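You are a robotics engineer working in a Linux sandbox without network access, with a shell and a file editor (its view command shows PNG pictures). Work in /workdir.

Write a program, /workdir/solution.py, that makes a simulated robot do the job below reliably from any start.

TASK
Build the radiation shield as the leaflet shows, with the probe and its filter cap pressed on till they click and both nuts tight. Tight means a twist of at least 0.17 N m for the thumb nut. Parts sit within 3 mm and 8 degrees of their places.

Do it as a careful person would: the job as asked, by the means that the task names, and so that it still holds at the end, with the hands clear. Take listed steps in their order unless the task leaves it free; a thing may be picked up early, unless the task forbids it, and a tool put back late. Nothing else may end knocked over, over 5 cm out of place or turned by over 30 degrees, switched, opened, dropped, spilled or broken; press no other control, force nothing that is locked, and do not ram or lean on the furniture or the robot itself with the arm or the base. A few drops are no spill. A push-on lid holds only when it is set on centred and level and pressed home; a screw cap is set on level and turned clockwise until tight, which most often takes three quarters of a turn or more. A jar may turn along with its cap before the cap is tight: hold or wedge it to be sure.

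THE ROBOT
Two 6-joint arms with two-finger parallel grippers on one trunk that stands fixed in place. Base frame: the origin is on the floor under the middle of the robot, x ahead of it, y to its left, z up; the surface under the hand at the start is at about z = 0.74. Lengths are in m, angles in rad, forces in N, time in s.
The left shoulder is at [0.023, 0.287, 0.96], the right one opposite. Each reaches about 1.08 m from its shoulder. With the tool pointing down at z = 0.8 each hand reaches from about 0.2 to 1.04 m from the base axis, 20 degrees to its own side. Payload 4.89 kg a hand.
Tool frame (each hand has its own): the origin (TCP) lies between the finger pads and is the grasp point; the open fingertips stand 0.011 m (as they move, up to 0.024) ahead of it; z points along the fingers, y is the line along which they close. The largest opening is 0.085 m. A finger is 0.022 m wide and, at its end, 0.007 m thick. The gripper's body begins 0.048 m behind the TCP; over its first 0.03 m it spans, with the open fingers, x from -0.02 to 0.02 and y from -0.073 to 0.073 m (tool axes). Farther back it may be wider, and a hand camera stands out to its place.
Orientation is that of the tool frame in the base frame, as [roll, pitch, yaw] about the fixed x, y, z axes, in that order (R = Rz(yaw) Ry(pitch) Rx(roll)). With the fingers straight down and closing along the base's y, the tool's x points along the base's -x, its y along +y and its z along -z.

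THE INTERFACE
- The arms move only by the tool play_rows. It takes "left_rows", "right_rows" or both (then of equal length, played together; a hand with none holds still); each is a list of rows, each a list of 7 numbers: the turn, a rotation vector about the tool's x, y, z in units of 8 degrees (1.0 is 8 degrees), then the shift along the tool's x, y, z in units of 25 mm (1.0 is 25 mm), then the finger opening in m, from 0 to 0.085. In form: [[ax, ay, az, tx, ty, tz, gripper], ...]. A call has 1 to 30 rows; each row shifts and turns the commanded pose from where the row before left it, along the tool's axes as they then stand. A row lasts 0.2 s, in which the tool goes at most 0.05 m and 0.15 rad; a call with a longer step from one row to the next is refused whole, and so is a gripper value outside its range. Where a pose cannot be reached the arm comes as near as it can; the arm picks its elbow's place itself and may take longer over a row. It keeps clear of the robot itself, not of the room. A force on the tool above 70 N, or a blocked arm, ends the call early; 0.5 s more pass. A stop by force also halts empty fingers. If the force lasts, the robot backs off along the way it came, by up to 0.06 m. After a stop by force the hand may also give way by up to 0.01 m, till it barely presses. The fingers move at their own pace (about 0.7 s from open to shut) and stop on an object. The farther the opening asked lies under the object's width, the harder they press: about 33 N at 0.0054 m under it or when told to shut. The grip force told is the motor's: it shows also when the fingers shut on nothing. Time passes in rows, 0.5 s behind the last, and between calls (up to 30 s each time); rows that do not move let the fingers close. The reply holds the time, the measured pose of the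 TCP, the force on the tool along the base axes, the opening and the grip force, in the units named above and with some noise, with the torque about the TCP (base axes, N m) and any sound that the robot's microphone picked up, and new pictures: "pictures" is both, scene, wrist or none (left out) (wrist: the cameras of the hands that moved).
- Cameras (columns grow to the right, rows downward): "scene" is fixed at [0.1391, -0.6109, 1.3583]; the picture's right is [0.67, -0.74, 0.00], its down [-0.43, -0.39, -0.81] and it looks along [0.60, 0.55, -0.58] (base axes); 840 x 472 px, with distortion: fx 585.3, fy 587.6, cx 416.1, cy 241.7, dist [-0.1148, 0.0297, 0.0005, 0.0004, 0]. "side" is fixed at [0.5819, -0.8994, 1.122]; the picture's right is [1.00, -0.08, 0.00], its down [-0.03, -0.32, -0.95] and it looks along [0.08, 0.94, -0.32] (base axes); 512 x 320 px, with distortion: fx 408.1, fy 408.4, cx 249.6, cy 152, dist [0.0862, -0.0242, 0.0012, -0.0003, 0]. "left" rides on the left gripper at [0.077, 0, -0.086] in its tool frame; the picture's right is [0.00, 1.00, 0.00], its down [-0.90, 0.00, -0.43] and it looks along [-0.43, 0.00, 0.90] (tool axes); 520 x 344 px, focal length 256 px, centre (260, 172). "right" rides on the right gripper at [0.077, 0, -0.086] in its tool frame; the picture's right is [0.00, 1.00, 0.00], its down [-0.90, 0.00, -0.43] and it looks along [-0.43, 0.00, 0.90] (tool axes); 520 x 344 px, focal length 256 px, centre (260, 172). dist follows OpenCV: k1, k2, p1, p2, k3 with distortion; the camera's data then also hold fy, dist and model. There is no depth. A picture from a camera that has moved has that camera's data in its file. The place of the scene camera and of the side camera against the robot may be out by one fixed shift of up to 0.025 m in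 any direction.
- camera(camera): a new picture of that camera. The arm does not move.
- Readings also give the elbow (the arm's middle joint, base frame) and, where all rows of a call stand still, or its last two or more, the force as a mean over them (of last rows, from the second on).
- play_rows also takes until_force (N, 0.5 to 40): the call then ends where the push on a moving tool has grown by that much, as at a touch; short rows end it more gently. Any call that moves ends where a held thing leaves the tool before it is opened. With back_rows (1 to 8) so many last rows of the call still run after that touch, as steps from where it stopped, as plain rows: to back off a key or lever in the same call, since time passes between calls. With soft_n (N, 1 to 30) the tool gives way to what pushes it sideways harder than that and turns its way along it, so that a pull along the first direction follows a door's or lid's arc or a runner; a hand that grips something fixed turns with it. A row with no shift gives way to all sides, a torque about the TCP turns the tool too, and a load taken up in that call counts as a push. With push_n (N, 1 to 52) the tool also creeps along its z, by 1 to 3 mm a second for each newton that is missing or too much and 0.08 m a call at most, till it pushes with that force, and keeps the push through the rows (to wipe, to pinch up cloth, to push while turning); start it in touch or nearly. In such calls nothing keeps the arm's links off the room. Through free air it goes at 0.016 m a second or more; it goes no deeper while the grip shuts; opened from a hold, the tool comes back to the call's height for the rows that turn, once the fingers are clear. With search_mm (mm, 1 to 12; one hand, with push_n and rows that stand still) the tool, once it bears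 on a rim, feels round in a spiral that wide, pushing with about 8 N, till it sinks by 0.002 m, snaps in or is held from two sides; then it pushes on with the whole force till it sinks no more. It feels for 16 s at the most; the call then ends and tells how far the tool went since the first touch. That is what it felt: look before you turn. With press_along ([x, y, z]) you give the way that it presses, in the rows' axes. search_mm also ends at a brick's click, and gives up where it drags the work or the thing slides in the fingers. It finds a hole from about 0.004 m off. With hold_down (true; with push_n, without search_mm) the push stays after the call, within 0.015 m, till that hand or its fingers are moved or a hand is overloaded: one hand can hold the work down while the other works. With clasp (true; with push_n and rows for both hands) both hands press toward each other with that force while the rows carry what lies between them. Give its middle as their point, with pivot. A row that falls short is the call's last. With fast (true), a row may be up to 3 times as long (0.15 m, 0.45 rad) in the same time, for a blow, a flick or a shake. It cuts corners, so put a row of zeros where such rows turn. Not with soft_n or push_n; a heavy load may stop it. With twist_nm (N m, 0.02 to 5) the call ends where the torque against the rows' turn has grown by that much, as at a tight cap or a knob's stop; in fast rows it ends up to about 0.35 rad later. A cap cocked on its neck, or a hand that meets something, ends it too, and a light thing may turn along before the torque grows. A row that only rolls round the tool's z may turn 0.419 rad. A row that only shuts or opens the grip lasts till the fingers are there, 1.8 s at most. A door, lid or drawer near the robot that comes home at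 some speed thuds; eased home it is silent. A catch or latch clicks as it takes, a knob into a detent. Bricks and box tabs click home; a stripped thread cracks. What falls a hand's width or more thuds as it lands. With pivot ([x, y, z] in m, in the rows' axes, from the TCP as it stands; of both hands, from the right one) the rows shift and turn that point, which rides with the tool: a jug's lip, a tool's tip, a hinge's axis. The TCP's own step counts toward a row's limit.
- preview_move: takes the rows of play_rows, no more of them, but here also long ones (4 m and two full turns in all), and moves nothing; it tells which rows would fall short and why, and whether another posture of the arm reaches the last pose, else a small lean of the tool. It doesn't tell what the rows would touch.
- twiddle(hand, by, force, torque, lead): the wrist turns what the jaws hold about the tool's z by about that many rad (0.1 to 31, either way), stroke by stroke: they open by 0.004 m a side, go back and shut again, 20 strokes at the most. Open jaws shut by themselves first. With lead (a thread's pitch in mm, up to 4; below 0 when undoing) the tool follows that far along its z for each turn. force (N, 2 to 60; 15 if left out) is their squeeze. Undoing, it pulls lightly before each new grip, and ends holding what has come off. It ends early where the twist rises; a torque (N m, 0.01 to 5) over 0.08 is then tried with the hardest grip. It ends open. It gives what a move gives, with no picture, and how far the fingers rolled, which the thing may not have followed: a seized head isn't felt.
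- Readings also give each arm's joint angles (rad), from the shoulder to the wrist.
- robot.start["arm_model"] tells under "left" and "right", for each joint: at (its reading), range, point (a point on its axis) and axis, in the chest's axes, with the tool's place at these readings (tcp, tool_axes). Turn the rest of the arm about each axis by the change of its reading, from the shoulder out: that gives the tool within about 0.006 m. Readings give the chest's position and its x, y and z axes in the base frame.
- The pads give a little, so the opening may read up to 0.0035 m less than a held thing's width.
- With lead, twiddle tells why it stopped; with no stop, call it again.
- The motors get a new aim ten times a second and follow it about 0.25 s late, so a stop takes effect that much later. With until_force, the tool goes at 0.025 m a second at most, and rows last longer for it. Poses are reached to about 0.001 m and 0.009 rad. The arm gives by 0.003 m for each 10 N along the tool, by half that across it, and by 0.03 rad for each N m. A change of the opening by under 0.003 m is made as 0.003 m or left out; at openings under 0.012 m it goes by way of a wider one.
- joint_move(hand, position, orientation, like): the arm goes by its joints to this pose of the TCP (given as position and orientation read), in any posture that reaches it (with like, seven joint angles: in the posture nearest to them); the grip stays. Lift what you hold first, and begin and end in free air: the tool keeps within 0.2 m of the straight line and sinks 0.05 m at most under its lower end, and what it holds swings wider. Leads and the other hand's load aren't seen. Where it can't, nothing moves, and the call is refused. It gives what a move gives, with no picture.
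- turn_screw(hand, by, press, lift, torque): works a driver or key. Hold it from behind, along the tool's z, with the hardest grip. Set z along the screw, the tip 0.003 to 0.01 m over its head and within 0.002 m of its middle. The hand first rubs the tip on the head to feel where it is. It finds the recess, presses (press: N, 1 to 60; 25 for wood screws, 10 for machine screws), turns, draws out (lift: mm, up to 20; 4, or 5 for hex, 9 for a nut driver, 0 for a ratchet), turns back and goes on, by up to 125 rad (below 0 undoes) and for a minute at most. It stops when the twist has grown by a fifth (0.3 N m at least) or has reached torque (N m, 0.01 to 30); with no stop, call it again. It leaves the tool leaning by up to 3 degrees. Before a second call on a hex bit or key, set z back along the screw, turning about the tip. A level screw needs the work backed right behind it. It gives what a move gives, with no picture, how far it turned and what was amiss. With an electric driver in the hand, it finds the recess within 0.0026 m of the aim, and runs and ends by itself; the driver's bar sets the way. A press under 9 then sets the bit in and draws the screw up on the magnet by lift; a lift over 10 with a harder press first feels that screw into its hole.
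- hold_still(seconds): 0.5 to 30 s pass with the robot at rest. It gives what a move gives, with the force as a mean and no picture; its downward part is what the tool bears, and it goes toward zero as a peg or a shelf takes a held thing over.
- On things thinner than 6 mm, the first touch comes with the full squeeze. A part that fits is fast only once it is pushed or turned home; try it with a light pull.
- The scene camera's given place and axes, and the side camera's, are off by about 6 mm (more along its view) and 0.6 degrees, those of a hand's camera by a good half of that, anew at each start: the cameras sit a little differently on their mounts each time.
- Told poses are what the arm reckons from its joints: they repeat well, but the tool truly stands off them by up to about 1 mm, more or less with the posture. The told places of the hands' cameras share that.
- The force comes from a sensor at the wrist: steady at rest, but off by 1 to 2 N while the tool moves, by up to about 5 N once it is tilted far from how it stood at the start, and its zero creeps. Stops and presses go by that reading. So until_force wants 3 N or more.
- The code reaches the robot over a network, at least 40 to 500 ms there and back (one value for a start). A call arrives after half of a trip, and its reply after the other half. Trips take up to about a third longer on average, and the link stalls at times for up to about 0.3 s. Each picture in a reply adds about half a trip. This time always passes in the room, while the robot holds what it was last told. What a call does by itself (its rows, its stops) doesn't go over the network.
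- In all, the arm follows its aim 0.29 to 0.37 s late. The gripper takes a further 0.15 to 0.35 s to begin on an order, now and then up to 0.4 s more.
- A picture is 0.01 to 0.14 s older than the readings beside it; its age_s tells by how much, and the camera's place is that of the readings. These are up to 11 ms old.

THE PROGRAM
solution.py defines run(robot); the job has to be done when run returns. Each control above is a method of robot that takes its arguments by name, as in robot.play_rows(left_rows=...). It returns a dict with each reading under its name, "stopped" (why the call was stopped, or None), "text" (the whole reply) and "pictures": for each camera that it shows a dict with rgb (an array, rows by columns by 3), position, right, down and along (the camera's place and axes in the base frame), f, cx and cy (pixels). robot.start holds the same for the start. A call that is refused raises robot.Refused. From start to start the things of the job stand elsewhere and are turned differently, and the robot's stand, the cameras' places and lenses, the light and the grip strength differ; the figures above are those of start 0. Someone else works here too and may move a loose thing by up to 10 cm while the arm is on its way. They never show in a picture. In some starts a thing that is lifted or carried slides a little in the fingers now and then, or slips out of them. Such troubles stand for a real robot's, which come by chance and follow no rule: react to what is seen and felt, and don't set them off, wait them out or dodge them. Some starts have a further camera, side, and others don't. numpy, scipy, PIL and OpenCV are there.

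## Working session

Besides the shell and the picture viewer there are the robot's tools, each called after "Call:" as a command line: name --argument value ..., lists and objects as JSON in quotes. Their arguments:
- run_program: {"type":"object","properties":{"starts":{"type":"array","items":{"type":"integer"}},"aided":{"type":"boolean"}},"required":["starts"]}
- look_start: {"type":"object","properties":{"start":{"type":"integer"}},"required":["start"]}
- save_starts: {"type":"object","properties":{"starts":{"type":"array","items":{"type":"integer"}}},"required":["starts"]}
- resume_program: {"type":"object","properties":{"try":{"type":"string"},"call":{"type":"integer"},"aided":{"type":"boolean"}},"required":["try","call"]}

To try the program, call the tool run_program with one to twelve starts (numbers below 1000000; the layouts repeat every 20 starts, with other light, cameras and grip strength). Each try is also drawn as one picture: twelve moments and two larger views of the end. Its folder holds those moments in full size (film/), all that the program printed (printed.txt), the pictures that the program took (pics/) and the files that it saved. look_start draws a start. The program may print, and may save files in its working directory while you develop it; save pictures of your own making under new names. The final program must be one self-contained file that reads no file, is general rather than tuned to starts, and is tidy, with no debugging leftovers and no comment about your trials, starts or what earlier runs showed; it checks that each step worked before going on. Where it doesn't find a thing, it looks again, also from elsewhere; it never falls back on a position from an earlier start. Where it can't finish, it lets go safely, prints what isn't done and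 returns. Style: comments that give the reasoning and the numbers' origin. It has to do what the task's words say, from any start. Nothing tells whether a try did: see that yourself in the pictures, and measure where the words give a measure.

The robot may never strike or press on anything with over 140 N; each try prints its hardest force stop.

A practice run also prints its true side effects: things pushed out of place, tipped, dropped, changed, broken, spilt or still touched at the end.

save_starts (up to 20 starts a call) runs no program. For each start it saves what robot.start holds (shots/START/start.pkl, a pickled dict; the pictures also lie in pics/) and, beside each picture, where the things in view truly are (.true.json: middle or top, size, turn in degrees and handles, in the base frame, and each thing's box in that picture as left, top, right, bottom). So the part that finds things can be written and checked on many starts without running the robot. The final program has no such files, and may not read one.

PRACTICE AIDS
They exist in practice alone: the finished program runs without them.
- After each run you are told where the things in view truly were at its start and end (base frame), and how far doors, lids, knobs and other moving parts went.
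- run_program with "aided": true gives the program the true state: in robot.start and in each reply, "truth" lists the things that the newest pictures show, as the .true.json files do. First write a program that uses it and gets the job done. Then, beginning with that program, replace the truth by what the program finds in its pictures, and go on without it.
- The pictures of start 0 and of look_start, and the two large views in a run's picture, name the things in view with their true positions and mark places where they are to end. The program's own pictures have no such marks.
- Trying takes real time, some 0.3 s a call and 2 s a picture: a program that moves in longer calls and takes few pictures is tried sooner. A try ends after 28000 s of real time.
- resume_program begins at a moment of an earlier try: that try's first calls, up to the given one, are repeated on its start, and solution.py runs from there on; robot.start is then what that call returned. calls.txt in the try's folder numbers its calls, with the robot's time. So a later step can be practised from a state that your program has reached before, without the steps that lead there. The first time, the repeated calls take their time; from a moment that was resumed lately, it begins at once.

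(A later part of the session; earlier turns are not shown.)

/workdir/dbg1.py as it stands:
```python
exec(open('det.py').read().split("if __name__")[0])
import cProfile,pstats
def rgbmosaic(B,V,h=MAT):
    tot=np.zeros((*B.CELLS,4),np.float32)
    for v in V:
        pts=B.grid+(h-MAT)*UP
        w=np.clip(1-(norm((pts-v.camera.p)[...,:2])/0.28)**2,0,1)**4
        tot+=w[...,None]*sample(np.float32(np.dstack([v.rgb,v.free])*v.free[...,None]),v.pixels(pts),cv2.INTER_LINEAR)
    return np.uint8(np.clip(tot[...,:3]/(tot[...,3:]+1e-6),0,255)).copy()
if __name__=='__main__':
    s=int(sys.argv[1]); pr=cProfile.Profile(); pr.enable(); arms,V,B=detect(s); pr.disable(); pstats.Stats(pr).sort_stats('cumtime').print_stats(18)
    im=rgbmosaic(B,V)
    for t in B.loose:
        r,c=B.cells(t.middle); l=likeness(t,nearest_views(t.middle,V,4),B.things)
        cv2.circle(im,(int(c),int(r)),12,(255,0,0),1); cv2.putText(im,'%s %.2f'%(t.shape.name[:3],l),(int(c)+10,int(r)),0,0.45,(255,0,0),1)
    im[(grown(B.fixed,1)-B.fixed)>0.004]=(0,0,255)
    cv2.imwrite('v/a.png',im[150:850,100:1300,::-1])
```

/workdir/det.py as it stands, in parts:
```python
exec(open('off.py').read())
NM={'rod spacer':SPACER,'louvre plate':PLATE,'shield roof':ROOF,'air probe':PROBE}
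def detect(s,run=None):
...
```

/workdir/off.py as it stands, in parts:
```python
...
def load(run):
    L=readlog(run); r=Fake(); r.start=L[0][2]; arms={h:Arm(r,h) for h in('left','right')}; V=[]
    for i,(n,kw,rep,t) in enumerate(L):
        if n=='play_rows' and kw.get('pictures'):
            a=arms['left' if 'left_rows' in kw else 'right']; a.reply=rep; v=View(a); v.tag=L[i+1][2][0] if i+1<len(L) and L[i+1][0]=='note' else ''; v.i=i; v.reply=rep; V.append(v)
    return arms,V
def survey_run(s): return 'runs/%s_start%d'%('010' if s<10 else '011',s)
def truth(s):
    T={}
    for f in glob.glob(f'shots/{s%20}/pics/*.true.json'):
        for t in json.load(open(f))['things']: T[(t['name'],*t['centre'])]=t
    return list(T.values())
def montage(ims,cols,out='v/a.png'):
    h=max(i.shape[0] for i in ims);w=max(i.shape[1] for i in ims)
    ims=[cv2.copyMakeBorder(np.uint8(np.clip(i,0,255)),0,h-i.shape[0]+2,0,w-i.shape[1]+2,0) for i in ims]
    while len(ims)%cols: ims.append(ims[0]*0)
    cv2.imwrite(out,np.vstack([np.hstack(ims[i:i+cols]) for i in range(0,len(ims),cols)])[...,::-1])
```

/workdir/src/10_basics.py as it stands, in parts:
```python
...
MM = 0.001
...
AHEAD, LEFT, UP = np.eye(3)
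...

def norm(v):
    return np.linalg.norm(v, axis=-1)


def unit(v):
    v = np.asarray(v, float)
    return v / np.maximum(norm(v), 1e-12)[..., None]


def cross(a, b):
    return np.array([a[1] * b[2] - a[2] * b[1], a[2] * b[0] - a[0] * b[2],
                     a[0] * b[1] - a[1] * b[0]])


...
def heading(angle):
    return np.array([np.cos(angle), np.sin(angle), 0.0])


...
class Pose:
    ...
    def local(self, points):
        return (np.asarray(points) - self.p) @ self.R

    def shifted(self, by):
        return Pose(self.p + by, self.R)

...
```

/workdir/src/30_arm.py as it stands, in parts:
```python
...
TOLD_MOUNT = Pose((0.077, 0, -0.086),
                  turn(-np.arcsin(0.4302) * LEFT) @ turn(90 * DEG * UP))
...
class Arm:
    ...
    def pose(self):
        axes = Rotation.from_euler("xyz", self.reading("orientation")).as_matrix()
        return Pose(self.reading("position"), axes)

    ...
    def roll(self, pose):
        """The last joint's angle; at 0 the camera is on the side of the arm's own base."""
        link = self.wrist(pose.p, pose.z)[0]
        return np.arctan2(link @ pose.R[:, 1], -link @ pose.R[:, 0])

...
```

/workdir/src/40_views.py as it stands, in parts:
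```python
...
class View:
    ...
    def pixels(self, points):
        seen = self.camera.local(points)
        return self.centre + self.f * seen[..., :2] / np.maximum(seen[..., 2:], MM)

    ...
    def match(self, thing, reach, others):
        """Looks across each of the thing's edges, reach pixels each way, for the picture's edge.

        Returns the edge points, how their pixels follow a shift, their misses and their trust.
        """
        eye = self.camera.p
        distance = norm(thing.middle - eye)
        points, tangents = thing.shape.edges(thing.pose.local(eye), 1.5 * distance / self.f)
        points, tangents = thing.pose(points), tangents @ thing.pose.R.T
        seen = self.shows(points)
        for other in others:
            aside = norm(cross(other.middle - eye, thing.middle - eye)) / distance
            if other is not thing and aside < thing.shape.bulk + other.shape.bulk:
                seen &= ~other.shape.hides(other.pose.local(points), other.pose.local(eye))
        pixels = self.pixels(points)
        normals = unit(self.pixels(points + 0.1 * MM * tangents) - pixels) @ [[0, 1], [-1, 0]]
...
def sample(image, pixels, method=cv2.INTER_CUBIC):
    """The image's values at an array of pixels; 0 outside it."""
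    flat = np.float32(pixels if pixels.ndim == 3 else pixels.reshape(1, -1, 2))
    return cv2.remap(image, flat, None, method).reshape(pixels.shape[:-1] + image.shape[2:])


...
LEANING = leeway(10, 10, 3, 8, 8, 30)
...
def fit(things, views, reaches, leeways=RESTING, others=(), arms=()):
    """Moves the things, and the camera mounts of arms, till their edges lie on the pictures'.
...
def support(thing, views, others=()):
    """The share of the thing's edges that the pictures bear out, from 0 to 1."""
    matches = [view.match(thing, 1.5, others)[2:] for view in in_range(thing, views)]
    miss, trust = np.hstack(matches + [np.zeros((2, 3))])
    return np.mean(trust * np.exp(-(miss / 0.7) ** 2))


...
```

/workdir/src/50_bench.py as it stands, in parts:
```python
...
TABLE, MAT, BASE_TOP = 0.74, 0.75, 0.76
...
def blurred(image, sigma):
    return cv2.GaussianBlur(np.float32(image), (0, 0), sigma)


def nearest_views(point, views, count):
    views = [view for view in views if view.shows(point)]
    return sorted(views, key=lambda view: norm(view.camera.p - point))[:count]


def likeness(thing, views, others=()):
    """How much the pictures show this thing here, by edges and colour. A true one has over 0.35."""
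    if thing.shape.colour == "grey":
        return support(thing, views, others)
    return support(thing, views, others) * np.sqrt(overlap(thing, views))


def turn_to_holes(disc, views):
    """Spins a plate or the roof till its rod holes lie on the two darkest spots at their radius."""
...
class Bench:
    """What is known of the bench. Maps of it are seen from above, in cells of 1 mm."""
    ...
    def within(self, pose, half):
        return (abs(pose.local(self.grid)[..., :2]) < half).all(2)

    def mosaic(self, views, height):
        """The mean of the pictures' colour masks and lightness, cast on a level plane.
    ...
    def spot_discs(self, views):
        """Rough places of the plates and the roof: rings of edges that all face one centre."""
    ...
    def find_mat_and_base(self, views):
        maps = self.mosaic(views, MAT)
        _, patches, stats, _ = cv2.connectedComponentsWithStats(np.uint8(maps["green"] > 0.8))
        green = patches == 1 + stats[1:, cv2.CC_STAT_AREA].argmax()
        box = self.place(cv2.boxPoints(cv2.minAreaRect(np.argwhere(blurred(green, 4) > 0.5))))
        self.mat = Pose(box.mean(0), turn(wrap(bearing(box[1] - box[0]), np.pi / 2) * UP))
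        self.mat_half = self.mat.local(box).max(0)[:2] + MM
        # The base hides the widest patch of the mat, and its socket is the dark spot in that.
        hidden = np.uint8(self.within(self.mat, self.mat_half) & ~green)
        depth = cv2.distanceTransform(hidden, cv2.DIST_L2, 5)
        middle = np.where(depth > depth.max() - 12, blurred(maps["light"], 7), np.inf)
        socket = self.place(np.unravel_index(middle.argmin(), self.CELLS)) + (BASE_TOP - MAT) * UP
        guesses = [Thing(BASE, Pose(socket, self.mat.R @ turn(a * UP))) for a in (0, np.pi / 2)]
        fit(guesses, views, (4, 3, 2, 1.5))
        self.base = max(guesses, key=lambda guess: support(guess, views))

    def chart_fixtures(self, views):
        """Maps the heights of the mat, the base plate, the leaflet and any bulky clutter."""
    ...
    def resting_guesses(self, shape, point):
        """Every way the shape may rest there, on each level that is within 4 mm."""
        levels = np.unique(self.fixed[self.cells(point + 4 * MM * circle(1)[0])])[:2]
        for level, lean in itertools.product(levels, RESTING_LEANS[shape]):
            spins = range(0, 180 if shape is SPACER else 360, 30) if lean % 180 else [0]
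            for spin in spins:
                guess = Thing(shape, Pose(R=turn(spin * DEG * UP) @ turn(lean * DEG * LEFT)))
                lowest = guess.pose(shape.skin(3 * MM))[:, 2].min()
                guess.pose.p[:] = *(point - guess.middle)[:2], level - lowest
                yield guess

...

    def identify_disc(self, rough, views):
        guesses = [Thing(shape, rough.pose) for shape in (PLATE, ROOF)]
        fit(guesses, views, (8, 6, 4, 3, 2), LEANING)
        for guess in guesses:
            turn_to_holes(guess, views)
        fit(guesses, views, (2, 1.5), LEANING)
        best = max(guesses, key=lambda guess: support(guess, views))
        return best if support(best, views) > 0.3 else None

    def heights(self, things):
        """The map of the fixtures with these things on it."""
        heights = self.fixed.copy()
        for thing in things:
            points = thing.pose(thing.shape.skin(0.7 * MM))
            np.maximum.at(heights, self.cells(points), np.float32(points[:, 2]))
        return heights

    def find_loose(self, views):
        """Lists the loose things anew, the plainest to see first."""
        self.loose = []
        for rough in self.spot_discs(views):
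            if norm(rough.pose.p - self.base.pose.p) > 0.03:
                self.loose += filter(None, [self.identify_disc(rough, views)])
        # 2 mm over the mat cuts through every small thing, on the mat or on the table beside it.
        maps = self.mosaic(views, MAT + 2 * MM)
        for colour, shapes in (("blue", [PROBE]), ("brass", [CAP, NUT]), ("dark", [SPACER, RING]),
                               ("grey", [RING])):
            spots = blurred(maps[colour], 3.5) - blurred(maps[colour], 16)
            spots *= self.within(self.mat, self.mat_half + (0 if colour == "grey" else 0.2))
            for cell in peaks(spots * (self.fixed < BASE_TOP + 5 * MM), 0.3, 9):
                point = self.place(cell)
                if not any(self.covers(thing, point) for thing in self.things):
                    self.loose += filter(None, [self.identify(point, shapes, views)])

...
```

View /workdir/v/a.png

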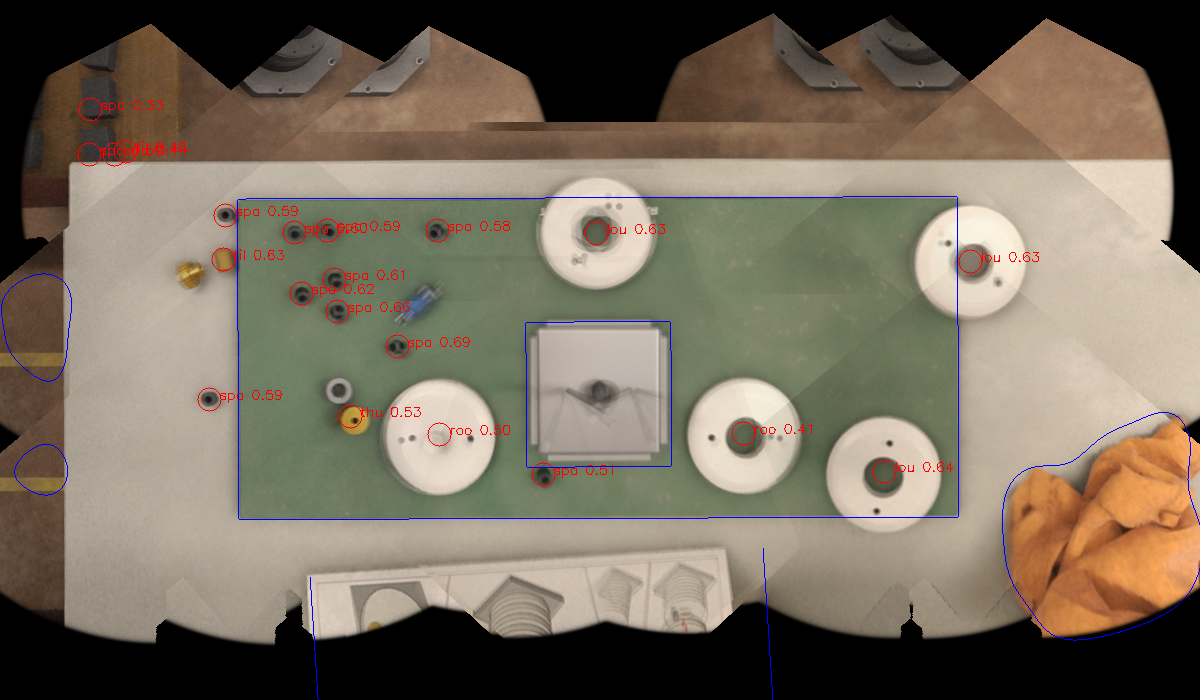

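```bash
cd /workdir && cp -r src src_old0 && cat > src/20_shapes.py <<'E'
# ---------------------------------------------------------------------------------------------
# The kit's shapes
# ---------------------------------------------------------------------------------------------

def lathe(outline, creases=(), at=(0, 0)):
    """The faces of a turned solid, as rows of x, y, r0, h0, r1, h1, the normal, the normal of the
    face before, and whether the corner between them shows by shading and not only as a contour.

    The outline is (radius, height) in mm, from the foot outward and upward.
    """
    first = np.array(outline, float) * MM
    last = np.roll(first, -1, axis=0)
    normals = unit((last - first) @ [[0, -1], [1, 0]])
    return np.c_[0 * first + np.array(at) * MM, first, last, normals, np.roll(normals, 1, axis=0),
                 np.isin(range(len(first)), creases)]


def circle(radius, spacing):
    """Outward directions round a level circle."""
    return heading(np.linspace(0, 2 * np.pi, max(12, int(2 * np.pi * radius / spacing)), False))


class Shape:
    """A part made of turned solids, with the rims (x, y, height, radius) of holes drilled in it.

    The fingers hold it on a wall: (distance of its middle from the axis, width, from, to height).
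    """

    def __init__(self, name, colour, solids, wall=(), rims=()):
        self.name, self.colour, self.faces = name, colour, np.vstack(solids)
        self.wall, self.rims = np.array(wall) * MM, np.array(rims) * MM
        self.radius = (norm(self.faces[:, :2]) + self.faces[:, 2]).max()
        self.height = self.faces[:, 3].max()
        self.bulk = np.hypot(self.radius, self.height / 2)

    @functools.lru_cache(maxsize=None)
    def skin(self, spacing):
        """Points all over the surface."""
        return np.vstack([(x, y, h) + r * circle(r, spacing)
                          for (x, y), a, b in self.faces[:, :6].reshape(-1, 3, 2)
                          for r, h in np.linspace(a, b, int(norm(b - a) / spacing) + 1, False)])

    @functools.lru_cache(maxsize=None)
    def corners(self, spacing):
        """Points round all corners, with their tangents, both faces' normals and their kind."""
        rims = [(x, y, r, h, r, h, 0, 1, 0, 1, True) for x, y, h, r in self.rims]
        rows = []
        for x, y, r, h, _, _, out, up, out_before, up_before, crease in [*self.faces, *rims]:
            convex = out_before * up > up_before * out
            rows += [(*((x, y, h) + r * way), *cross(UP, way), *(out * way + up * UP),
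                      *(out_before * way + up_before * UP), convex, crease)
                     for way in circle(r, spacing) if r > 0]
        return np.split(np.array(rows), (3, 6, 9, 12), axis=1)

    @functools.lru_cache(maxsize=None)
    def flanks(self, spacing):
        """Steps along the outward faces, for each side: x, y, radius, height, normal and side."""
        return np.array([(*at, *step, *normal, side)
                         for at, a, b, normal in self.faces[:, :8].reshape(-1, 4, 2)
                         for step in np.linspace(a, b, 2 * int(norm(b - a) / spacing) + 1)[1::2]
                         for side in (-1, 1) if normal[0] > 0]).T

    def edges(self, eye, spacing):
        """Points and tangents of the edges that can be seen from the eye."""
        points, tangents, after, before, kind = self.corners(spacing)
        one, other = dot(eye - points, after) > 0, dot(eye - points, before) > 0
        facing = np.where(one != other, kind[:, 0], one * kind[:, 1]) > 0
        # A flank's contour runs where the sight grazes it.
        x, y, r, h, out, up, side = self.flanks(spacing)
        toward = eye[0] - x + 1j * (eye[1] - y)
        grazing = (r - up / out * (eye[2] - h)) / (abs(toward) + 1e-9)
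        way = heading(np.angle(toward) + side * np.arccos(np.clip(grazing, -1, 1)))
        out, up = out[:, None], up[:, None]
        facing = np.r_[facing, abs(grazing) < 1]
        points = np.vstack([points, np.stack([x, y, h], 1) + r[:, None] * way])[facing]
        tangents = np.vstack([tangents, out * UP - up * way])[facing]
        normals = np.vstack([unit(after + before), out * way + up * UP])[facing]
        shows = ~self.hides(points + 0.2 * MM * normals, eye)
        return points[shows], tangents[shows]

    def hides(self, points, eye):
        """Whether the way from each point to the eye crosses one of the faces."""
        x, y, r0, h0, r1, h1 = self.faces[:, :6].T[..., None]
        (px, py, pz), (wx, wy, wz) = points.T, (eye - points).T
        # The squared distance from the axis is a t^2 + 2 b t + c, at the share t of the way.
        a, b, c = wx ** 2 + wy ** 2, (px - x) * wx + (py - y) * wy, (px - x) ** 2 + (py - y) ** 2
        with np.errstate(all="ignore"):
            t = (h0 - pz) / wz
            r = np.sqrt((a * t + 2 * b) * t + c)
            hidden = (h0 == h1) & (t > 0) & (t < 1) & ((r - r0) * (r - r1) < 0)
            slope = (r1 - r0) / (h1 - h0)
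            r, dr = r0 + slope * (pz - h0), slope * wz
            a, b, c = a - dr ** 2, b - r * dr, c - r ** 2
            root = np.sqrt(b ** 2 - a * c)
            for t in ((-b - root) / a, (-b + root) / a):
                hidden |= (t > 0) & (t < 1) & ((pz + t * wz - h0) * (pz + t * wz - h1) < 0)
        return hidden.any(0)


# The kit's dimensions, measured in close pictures. Each part stands as it does in the shield.
ROD_OFFSET, ROD_LENGTH = 33 * MM, 100 * MM
DISH = [(43, 11.5), (53.4, 7), (53.4, 0), (55.4, 0), (55.4, 9.3), (44, 14.2)]
ROD_HOLES = [(0, 33, 14.2, 3.5), (0, -33, 14.2, 3.5)]
ROD = [(0, 0), (2.9, 0), (2.9, 98.5), (1.7, 100), (0, 100)]

SPACER = Shape("spacer", "dark", [lathe([(3.7, 0), (7, 0), (7, 14), (3.7, 14)], (0, 1, 2, 3))],
               (0, 14, 0, 14))
PLATE = Shape("louvre plate", "grey",
              [lathe([(19.7, 14.2), (19.7, 4.3), (22, 4.3), (22, 11.5), *DISH], (0, 8))],
              (35.8, 39, 4.3, 9.3), ROD_HOLES)
ROOF = Shape("roof", "grey",
             [lathe([(0, 11.5), *DISH, (9, 14.2), (9, 26), (7, 28), (0, 28)], (5,))],
             (0, 19, 16, 26), ROD_HOLES)
PROBE = Shape("probe", "blue",
              [lathe([(0, 0), (5, 0), (6, 1), (6, 10.5), (8, 10.5), (8, 37.2), (7, 38.2), (3, 38.2),
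                      (3, 49.3), (2.2, 50.1), (0, 50.1)], (3, 4))],
              (0, 16, 18, 37))
CAP = Shape("filter cap", "brass",
            [lathe([(0, 12), (3.8, 12), (3.8, 1.5), (5.3, 0), (8, 0), (8, 18), (6, 20), (0, 20)],
                   (2, 3))],
            (0, 16, 2, 18))
NUT = Shape("thumb nut", "brass",
            [lathe([(3.2, 0), (7.3, 0), (7.3, 9), (12.6, 9), (12.6, 20), (3.2, 20)], (0, 4, 5))],
            (0, 24.5, 9, 20))
RING = Shape("probe stand", "grey",
             [lathe([(6.8, 0), (12, 0), (12, 12), (7.8, 12), (6.8, 11)], (2, 3))])
BASE = Shape("base", "grey",
             [lathe([(6.4, 0), (11, 0), (11, 12), (7.4, 12), (6.4, 11)], (2, 3)),
              lathe(ROD, at=(0, 33)), lathe(ROD, at=(0, -33))])


class Thing:
    """A shape at a pose. The pose's origin is the part's foot and its z the part's axis."""

    def __init__(self, shape, pose):
        self.shape, self.pose = shape, pose

    @property
    def middle(self):
        return self.pose(self.shape.height / 2 * UP)
E
python - <<'E'
import re
p='/workdir/src/10_basics.py'; s=open(p).read()
s=s.replace('''def norm(v):
    return np.linalg.norm(v, axis=-1)
''','''def dot(a, b):
    return np.einsum("...i,...i", a, b)


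def norm(v):
    return np.sqrt(dot(v, v))
''').replace("return np.array([np.cos(angle), np.sin(angle), 0.0])","return np.array([np.cos(angle), np.sin(angle), 0 * angle]).T")
open(p,'w').write(s)
p='/workdir/src/40_views.py'; s=open(p).read()
s=s.replace("        points, tangents = thing.shape.edges(thing.pose.local(eye), 1.5 * distance / self.f)","        spacing = np.ceil(3 * distance / self.f / MM) * MM / 2        # about 1.5 pixels\n        points, tangents = thing.shape.edges(thing.pose.local(eye), spacing)")
open(p,'w').write(s)
p='/workdir/src/50_bench.py'; s=open(p).read()
s=s.replace("circle(1)[0]","circle(0, 1)")
open(p,'w').write(s)
E
cat > dbg2.py <<'E'
exec(open('dbg1.py').read().split("if __name__")[0].replace('.split("','.split("if __name__")[0])#')+'') if 0 else None
exec(open('off.py').read())
def crop(v,p,things=(),r=0.03,n=160):
    c=v.pixels(p); s=v.f*r/v.camera.local(p)[2]; k=n/(2*s)
    im=cv2.warpAffine(v.rgb,np.array([[k,0,n/2-k*c[0]],[0,k,n/2-k*c[1]]]),(n,n),flags=cv2.INTER_CUBIC)
    for t in things:
        P,_=t.shape.edges(t.pose.local(v.camera.p),1.5*MM); P=t.pose(P); P=P[v.shows(P)] if len(P) else P
        for q in (v.pixels(P)-c)*k+n/2:
            if 0<=q[0]<n-1 and 0<=q[1]<n-1: im[int(q[1]+.5),int(q[0]+.5)]=(255,0,0)
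    return im
E
sed -i 1,2d dbg2.py; cat dbg2.py >> off.py; sed -n '/^def rgbmosaic/,/copy()$/p' dbg1.py >> off.py
cat > dbg2.py <<'E'
exec(open('off.py').read())
ims=[]
for s in range(20):
    arms,V=load(survey_run(s)); S=[v for v in V if v.tag=='survey']
    B=Bench(np.mean([v.camera(0.3*UP) for v in S],0)-[.025,0,0]); V=[v for v in V if v.tag!='over']
    for a in arms.values():
        W=[v for v in V if v.arm is a]; D=B.spot_discs(W); fit(D,W,(8,6,4,3,2,1.5),LEANING,arms=[a])
        print(s,a.side,len(D),(a.mount.p-TOLD_MOUNT.p)/MM,end='; ')
    print()
    ims.append(cv2.resize(rgbmosaic(B,V)[250:800,150:1250],None,fx=.36,fy=.36,interpolation=cv2.INTER_AREA))
montage(ims,4)
M=pickle.load(open('mounts.pkl','rb')); print(type(M), list(M.items())[:2] if isinstance(M,dict) else M[:2])
E
python dbg2.py
```

```text
0 left 5 [-0.42 -0.79  0.42]; 0 right 3 [-6.   -2.41  6.43]; 
1 left 5 [ 1.1  -1.7   0.95]; 1 right 4 [ 2.19  0.1  -7.24]; 
2 left 5 [ 0.54  3.48 -3.31]; 2 right 3 [-4.32 -2.32  4.15]; 
3 left 5 [-1.97  1.04  1.58]; 3 right 3 [-5.35  0.54  3.93]; 
4 left 5 [-0.16 -1.4  -4.11]; 4 right 4 [-1.25 -3.99 -2.45]; 
5 left 5 [-1.04 -2.38  3.29]; 5 right 3 [-3.77  2.12  5.41]; 
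6 left 5 [-0.95  1.77 -2.57]; 6 right 3 [-3.68 -4.01  0.39]; 
7 left 5 [-0.3  -1.59 -8.58]; 7 right 4 [ 0.51 -0.94  0.52]; 
8 left 5 [-0.46 -3.27  5.26]; 8 right 4 [-0.9  -2.26 -2.78]; 
9 left 5 [-4.17 -1.2   4.49]; 9 right 2 [-2.57 -1.73  5.66]; 
10 left 5 [ 0.81 -4.52  1.11]; 10 right 3 [-0.36 -1.59  2.15]; 
11 left 5 [-0.21  1.03 -4.05]; 11 right 3 [-3.77  3.26  2.56]; 
12 left 5 [-3.26 -3.86  3.4 ]; 12 right 4 [-0.13 -2.86 -0.12]; 
13 left 5 [ 1.43 -0.7   1.28]; 13 right 4 [ 2.77 -4.57 -4.05]; 
14 left 5 [ 3.54 -4.33 -2.78]; 14 right 3 [ 0.87 -0.63 -3.15]; 
15 left 5 [0.14 0.03 2.3 ]; 15 right 3 [ 0.36 -0.68  5.2 ]; 
16 left 5 [-0.49 -2.01  2.57]; 16 right 3 [ 2.15 -2.39  5.53]; 
17 left 5 [-0.13  4.72  1.83]; 17 right 3 [-0.24  1.19  0.82]; 
18 left 5 [ 4.37 -0.11  2.62]; 18 right 3 [ 2.05 -4.36 -2.85]; 
19 left 5 [-1.04 -2.4   2.37]; 19 right 3 [1.41 1.31 2.32]; 
<class 'dict'> [(0, [(array([ 0.08, -0.  , -0.09]), array([[-0.  , -0.9 , -0.43],
       [ 1.  , -0.  , -0.  ],
       [ 0.  , -0.43,  0.9 ]])), (array([ 0.07, -0.  , -0.08]), array([[-0.  , -0.9 , -0.43],
       [ 1.  , -0.  , -0.  ],
       [-0.  , -0.43,  0.9 ]]))]), (1, [(array([ 0.08, -0.  , -0.09]), array([[ 0.01, -0.9 , -0.43],
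       [ 1.  ,  0.  ,  0.  ],
       [-0.  , -0.43,  0.9 ]])), (array([ 0.08,  0.  , -0.09]), array([[-0.  , -0.9 , -0.43],
       [ 1.  , -0.  , -0.  ],
       [ 0.  , -0.43,  0.9 ]]))])]
```

View /workdir/v/a.png

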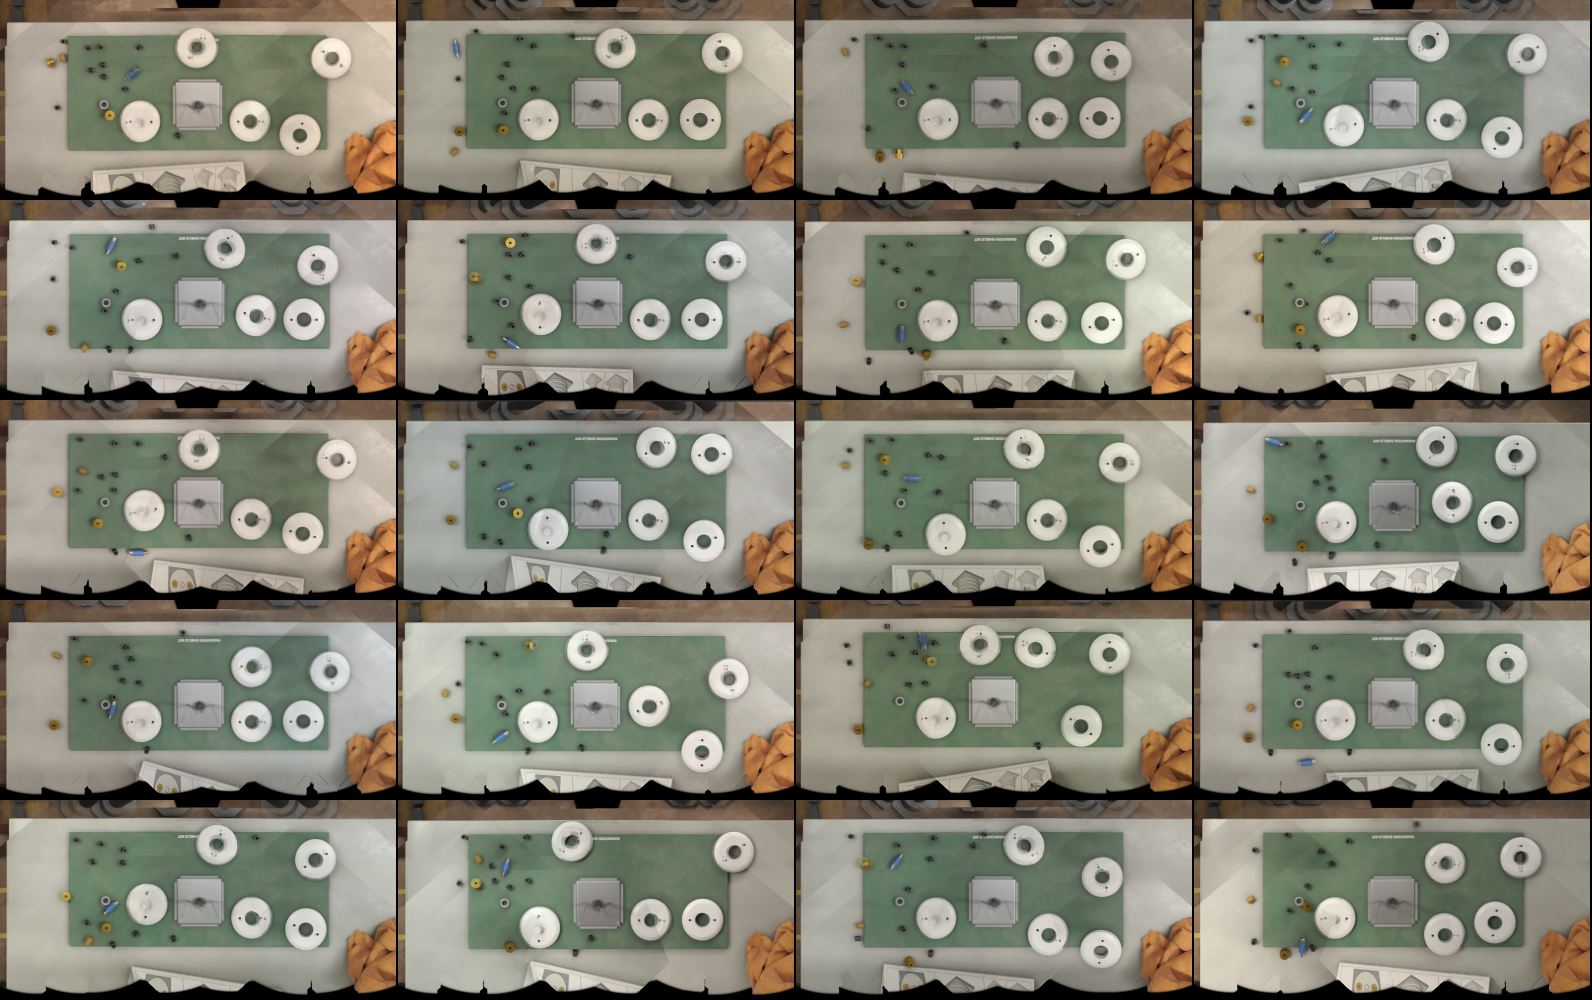

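```bash
cd /workdir && python - <<'E'
p='/workdir/src/50_bench.py'; s=open(p).read()
s=s.replace('''        middle = np.where(depth > depth.max() - 12, blurred(maps["light"], 7), np.inf)
''','''        light = blurred(self.mosaic(views, BASE_TOP + 9 * MM)["light"], 7)
        middle = np.where(depth > depth.max() - 20, light, np.inf)
''')
s=s.replace("fit(guesses, views, (4, 3, 2, 1.5))\n        self.base","fit(guesses, views, (6, 5, 4, 3, 2, 1.5))\n        self.base")
a=s.index("    def identify_disc"); b=s.index("    def heights")
s=s[:a]+'''    def identify_disc(self, disc, views):
        views = nearest_views(disc.middle, views, 5)
        fit([disc], views, (8, 6, 4, 3), LEANING)
        # The roof's middle is as light as its top, where a plate has a shaded hole.
        spots = disc.pose(np.multiply.outer((4 * MM, 27 * MM), circle(0, 1)) + PLATE.height * UP)
        shade = [np.diff(np.median(sample(view.tones, view.pixels(spots))[..., 0], axis=1))
                 for view in views]
        disc.shade = np.median(shade)
        disc.shape = PLATE if np.median(shade) > 0.12 else ROOF
        fit([disc], views, (3, 2), LEANING)
        turn_to_holes(disc, views)
        fit([disc], views, (2, 1.5), LEANING)
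        return disc if support(disc, views) > 0.3 else None

'''+s[b:]
s=s.replace('''self.mat_half + (0 if colour == "grey" else 0.2))''','''self.mat_half) if colour == "grey" else self.within(self.mat.shifted(0.04*AHEAD), self.mat_half+(0.075,0.165))''')
open(p,'w').write(s)
E
(python det.py 0 1 2 3 4 5 6 7 8 9 >o1.txt & python det.py 10 11 12 13 14 15 16 17 18 19 > o2.txt; wait); cat o1.txt o2.txt | sed 's/ mat \[[^]]*\] \[[^]]*\]//; s/[(),'"'"']//g'
```

```text
0 12s [10 4 0 0 2 1 1] BAD err 1000.0 base [842.38 137.01 760.77] 3.3 [0.3 probe  0.33 filter] [lou 8 fil 90 fil 90]
1 11s [10 5 0 1 1 2 1] BAD err 1000.0 base [550.06 -59.92 759.3 ] 0.1 [0.43 probe 0.47 louvre] [pro 89 fil 90]
2 12s [10 3 1 1 1 2 0] BAD err 160.5 base [474.44 101.4  760.51] 92.5 [0.36 louvre 0.39 roof] [pro 90 fil 90 thu 60]
3 11s [10 3 1 1 1 2 1] BAD err 162.0 base [593.06 136.79 761.24] 1.7 [0.3 thumb  0.42 spacer] [lou 9 pro 90 fil 90 thu 60 thu 6 pro 4]
4 11s [10 4 1 1 1 2 0] BAD err 2.0 base [ 600.86 -109.81  760.25] 0.0 [0.55 probe 0.55 spacer] [pro 90 fil 90 spa 90]
5 11s [11 5 0 1 1 2 1] BAD err 1000.0 base [ 499.75 -110.48  759.73] -0.0 [0.3 probe  0.4 spacer] [pro 90 fil 90 spa 90]
6 12s [10 4 0 1 1 2 0] BAD err 1000.0 base [643.69 136.31 761.23] 1.9 [0.41 louvre 0.45 spacer] [lou 10 pro 90 fil 90]
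7 11s [10 4 1 1 1 2 0] BAD err 2.1 base [500.39  -9.62 759.64] 0.0 [0.43 probe 0.52 thumb ] [pro 90 fil 90 thu 61]
8 13s [10 3 1 0 1 2 1] BAD err 1000.0 base [594.93 136.36 761.48] 1.2 [0.33 spacer 0.36 thumb ] [lou 7 fil 83 thu 5 pro 2]
9 11s [10 4 1 1 1 2 1] OK err 1.5 base [450.07 -10.41 759.07] -0.0 [0.4 thumb  0.58 probe] [pro 90 fil 90 thu 60]
10 12s [10 3 1 1 1 2 1] BAD err 165.5 base [844.86 136.42 761.41] 1.3 [0.49 thumb  0.51 spacer] [pro 90 fil 90 thu 5 spa 4 pro 3]
11 11s [10 4 1 1 1 2 1] OK err 2.2 base [700.52  -9.76 760.17] -0.2 [0.37 probe 0.37 spacer] [pro 90 fil 90 spa 90 spa 85]
12 12s [10 3 1 0 1 2 1] BAD err 1000.0 base [739.4  135.38 760.82] 2.9 [0.36 spacer 0.5 spacer] [lou 9 fil 90 spa 90 pro 4]
13 11s [9 4 1 1 1 2 0] BAD err 48.3 base [800.36  -9.69 760.05] 0.0 [0.33 spacer 0.49 thumb ] [lou 9 pro 89 fil 90 spa 90]
14 12s [10 4 0 1 1 2 1] BAD err 1000.0 base [767.58 237.35 760.43] 93.4 [0.56 probe 0.57 louvre] [pro 90 fil 90 spa 90]
15 11s [10 5 0 1 1 2 1] BAD err 1000.0 base [450.57  -9.95 759.06] 0.2 [0.35 spacer 0.43 louvre] [pro 87 fil 90 spa 90 pro 3]
16 10s [10 4 1 1 1 2 1] OK err 2.3 base [500.2  -10.41 759.33] 0.0 [0.44 probe 0.55 louvre] [pro 87 fil 90 spa 2 pro 3]
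17 12s [10 3 1 1 1 2 1] BAD err 145.5 base [741.51 132.37 759.25] 0.1 [0.39 probe 0.41 spacer] [lou 8 pro 88 fil 90 spa 90]
18 12s [11 5 0 1 1 2 1] BAD err 1000.0 base [550.23 -60.21 759.9 ] 0.0 [0.32 spacer 0.41 louvre] [lou 10 pro 90 fil 85 thu 180 spa 90 spa 90 spa 90]
19 13s [10 4 0 1 1 2 1] BAD err 1000.0 base [754.24 272.69 759.51] 86.4 [0.47 louvre 0.5 spacer] [pro 90 fil 90 spa 90]
```

```bash
cd /workdir && sed -i 's/depth > depth.max() - 20/depth > depth.max() - 8/' src/50_bench.py && cat > prep.py <<'E'
exec(open('off.py').read())
# cache of calibrated mounts and benches, for quick tuning of the finder
def prepared(s):
    arms,V=load(survey_run(s)); S=[v for v in V if v.tag=='survey']
    B=Bench(np.mean([v.camera(0.3*UP) for v in S],0)-[.025,0,0]); V=[v for v in V if v.tag!='over']
    for a in arms.values():
        W=[v for v in V if v.arm is a]; D=B.spot_discs(W); fit(D,W,(8,6,4,3,2,1.5),LEANING,arms=[a])
    B.find_mat_and_base(V); B.chart_fixtures(V)
    return arms,V,B
E
cat > dbg2.py <<'E'
exec(open('prep.py').read())
for s in map(int,sys.argv[1:]):
    arms,V,B=prepared(s); out=[]
    roof=[x['centre'] for x in truth(s) if x['name']=='shield roof'][0]
    for d in B.spot_discs(V):
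        B.identify_disc(d,V); W=nearest_views(d.middle,V,5); sc=[]
        for sh in (PLATE,ROOF):
            g=Thing(sh,d.pose); fit([g],W,(3,2,1.5),LEANING); sc.append(support(g,W))
        sp=d.pose(np.multiply.outer((15*MM,27*MM),circle(1,.2))+PLATE.height*UP)
        sh2=np.median([np.diff(np.median(sample(v.tones,v.pixels(sp))[...,0],axis=1)) for v in W])
        out.append('%s %.2f %.2f (%.2f %.2f)'%('R' if norm(d.middle-roof)<.02 else 'p',d.shade,sh2,*sc))
    print(s,B.base.pose.p/MM,' | '.join(sorted(out)))
E
(python dbg2.py 0 1 2 3 4 5 6 7 8 9 >o1.txt & python dbg2.py 10 11 12 13 14 15 16 17 18 19 > o2.txt; wait); cat o1.txt o2.txt
```

```text
0 [800.27  -8.47 759.74] R 0.17 0.05 (0.45 0.56) | p 0.59 0.64 (0.64 0.61) | p 0.71 0.76 (0.47 0.48) | p 0.73 0.75 (0.58 0.55) | p 0.75 0.73 (0.66 0.65)
1 [550.06 -59.92 759.3 ] R 0.14 0.05 (0.49 0.61) | p 0.68 0.79 (0.66 0.62) | p 0.71 0.79 (0.76 0.68) | p 0.73 0.75 (0.77 0.72) | p 0.75 0.76 (0.75 0.64)
2 [600.5  -59.56 759.29] R 0.01 0.07 (0.34 0.43) | p 0.68 0.76 (0.45 0.43) | p 0.71 0.78 (0.71 0.67) | p 0.73 0.78 (0.73 0.71) | p 0.81 0.79 (0.59 0.54)
3 [549.81 -10.   759.24] R 0.02 0.06 (0.48 0.62) | p 0.38 0.73 (0.81 0.76) | p 0.70 0.73 (0.77 0.73) | p 0.72 0.77 (0.65 0.62) | p 0.82 0.76 (0.57 0.56)
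4 [ 600.86 -109.81  760.25] R 0.00 0.08 (0.57 0.71) | p -0.05 -0.00 (0.08 0.09) | p 0.64 0.80 (0.78 0.70) | p 0.73 0.80 (0.78 0.73) | p 0.74 0.80 (0.62 0.55) | p 0.75 0.75 (0.76 0.70)
5 [ 499.75 -110.48  759.73] R 0.15 0.05 (0.59 0.73) | p 0.67 0.82 (0.70 0.62) | p 0.73 0.81 (0.79 0.74) | p 0.74 0.76 (0.66 0.61) | p 0.76 0.80 (0.74 0.70)
6 [600.09  -9.45 760.22] R 0.15 0.06 (0.42 0.56) | p 0.61 0.77 (0.72 0.67) | p 0.69 0.78 (0.53 0.50) | p 0.71 0.82 (0.72 0.70) | p 0.82 0.77 (0.61 0.56)
7 [500.39  -9.62 759.64] R 0.04 0.06 (0.53 0.67) | p -0.04 -0.02 (0.09 0.09) | p 0.65 0.76 (0.71 0.64) | p 0.69 0.76 (0.77 0.74) | p 0.73 0.82 (0.72 0.69) | p 0.82 0.74 (0.71 0.62)
8 [550.36 -10.   759.35] R 0.07 0.06 (0.50 0.62) | p 0.03 0.01 (0.12 0.16) | p 0.35 0.62 (0.77 0.71) | p 0.66 0.76 (0.70 0.67) | p 0.71 0.75 (0.65 0.60) | p 0.76 0.72 (0.74 0.69)
9 [450.07 -10.41 759.07] R 0.01 0.07 (0.53 0.68) | p 0.71 0.81 (0.71 0.67) | p 0.75 0.74 (0.79 0.73) | p 0.79 0.80 (0.78 0.68) | p 0.84 0.78 (0.77 0.67)
10 [800.41 -10.11 759.85] R 0.00 0.05 (0.54 0.67) | p -0.01 -0.03 (0.08 0.08) | p 0.64 0.77 (0.71 0.65) | p 0.70 0.78 (0.70 0.67) | p 0.71 0.78 (0.69 0.65) | p 0.75 0.73 (0.76 0.72)
11 [700.52  -9.76 760.17] R 0.05 0.04 (0.53 0.67) | p 0.82 0.84 (0.71 0.68) | p 0.83 0.85 (0.70 0.63) | p 0.85 0.74 (0.73 0.68) | p 0.89 0.87 (0.66 0.62)
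12 [699.87  -9.69 759.02] R -0.01 0.06 (0.48 0.60) | p -0.06 -0.02 (0.10 0.11) | p 0.66 0.71 (0.55 0.54) | p 0.71 0.77 (0.59 0.59) | p 0.75 0.74 (0.52 0.52) | p 0.75 0.79 (0.56 0.58)
13 [800.36  -9.69 760.05] R 0.01 0.05 (0.49 0.61) | p -0.04 -0.01 (0.08 0.08) | p 0.55 0.61 (0.79 0.71) | p 0.70 0.77 (0.80 0.75) | p 0.71 0.81 (0.75 0.68) | p 0.74 0.75 (0.77 0.73)
14 [700.1  -10.1  760.11] R 0.15 0.05 (0.58 0.72) | p 0.70 0.82 (0.71 0.64) | p 0.77 0.78 (0.78 0.73) | p 0.80 0.78 (0.79 0.72) | p 0.83 0.76 (0.74 0.67)
15 [450.57  -9.95 759.06] R 0.14 0.05 (0.45 0.56) | p 0.67 0.77 (0.71 0.68) | p 0.71 0.75 (0.56 0.51) | p 0.74 0.75 (0.76 0.73) | p 0.79 0.78 (0.48 0.45)
16 [500.2  -10.41 759.33] R -0.01 0.08 (0.50 0.63) | p -0.04 -0.02 (0.08 0.10) | p 0.72 0.79 (0.57 0.54) | p 0.75 0.82 (0.70 0.62) | p 0.76 0.76 (0.77 0.71) | p 0.79 0.81 (0.77 0.68)
17 [700.15  -9.44 759.58] R 0.01 0.05 (0.52 0.64) | p 0.64 0.94 (0.67 0.61) | p 0.70 0.83 (0.62 0.57) | p 0.73 0.85 (0.66 0.63) | p 0.82 0.82 (0.67 0.66)
18 [550.23 -60.21 759.9 ] R 0.13 0.05 (0.43 0.54) | p 0.57 0.53 (0.80 0.75) | p 0.68 0.78 (0.74 0.66) | p 0.69 0.73 (0.64 0.59) | p 0.69 0.81 (0.61 0.55)
19 [700.77 -10.09 759.87] R 0.14 0.03 (0.48 0.60) | p -0.05 -0.01 (0.09 0.09) | p 0.73 0.87 (0.56 0.56) | p 0.79 0.78 (0.69 0.65) | p 0.79 0.80 (0.72 0.69) | p 0.82 0.80 (0.60 0.60)
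```

```bash
cd /workdir && python - <<'E'
p='/workdir/src/50_bench.py'; s=open(p).read()
s=s.replace("(4 * MM, 27 * MM), circle(0, 1))","(15 * MM, 27 * MM), circle(1, 0.2))").replace("        disc.shade = np.median(shade)\n","").replace("np.median(shade) > 0.12","np.median(shade) > 0.28")
open(p,'w').write(s)
E
cat > dbg2.py <<'E'
exec(open('prep.py').read())
ims=[]
for s in map(int,sys.argv[1:]):
    arms,V,B=prepared(s); tried=[]
    orig=B.identify
    def idn(p,sh,v):
        r=orig(p,sh,v); tried.append((p,sh,r)); return r
    B.identify=idn; B.find_loose(V)
    P=[(p,sh[0].name[:5]+'?',[]) for p,sh,r in tried if r is None and sh!=[RING]]
    P+=[(r.middle,r.shape.name[:5]+' %.2f'%likeness(r,nearest_views(p,V,4),B.things),[r]) for p,sh,r in tried if r and likeness(r,nearest_views(p,V,4),B.things)<0.41]
    for x in truth(s):
        if x['name']=='air probe' and not any(t.shape is PROBE for t in B.loose): P.append((np.array(x['centre']),'MISS',[]))
    print(s,len(tried),sum(r is None for *_,r in tried))
    for p,l,T in P[:6]:
        im=np.hstack([crop(v,p,T,0.025,100) for v in nearest_views(p,V,4)[:2]]).copy(); cv2.putText(im,'%d %s'%(s,l),(2,11),0,0.4,(255,255,0),1); ims.append(im)
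montage(ims,7)
E
python dbg2.py 0 2 3 5 8 9 11 12 13 15 18
```

```text
0 33 20
2 39 25
3 34 19
5 33 17
8 33 19
9 34 19
11 34 19
12 41 27
13 35 22
15 34 19
18 40 24
```

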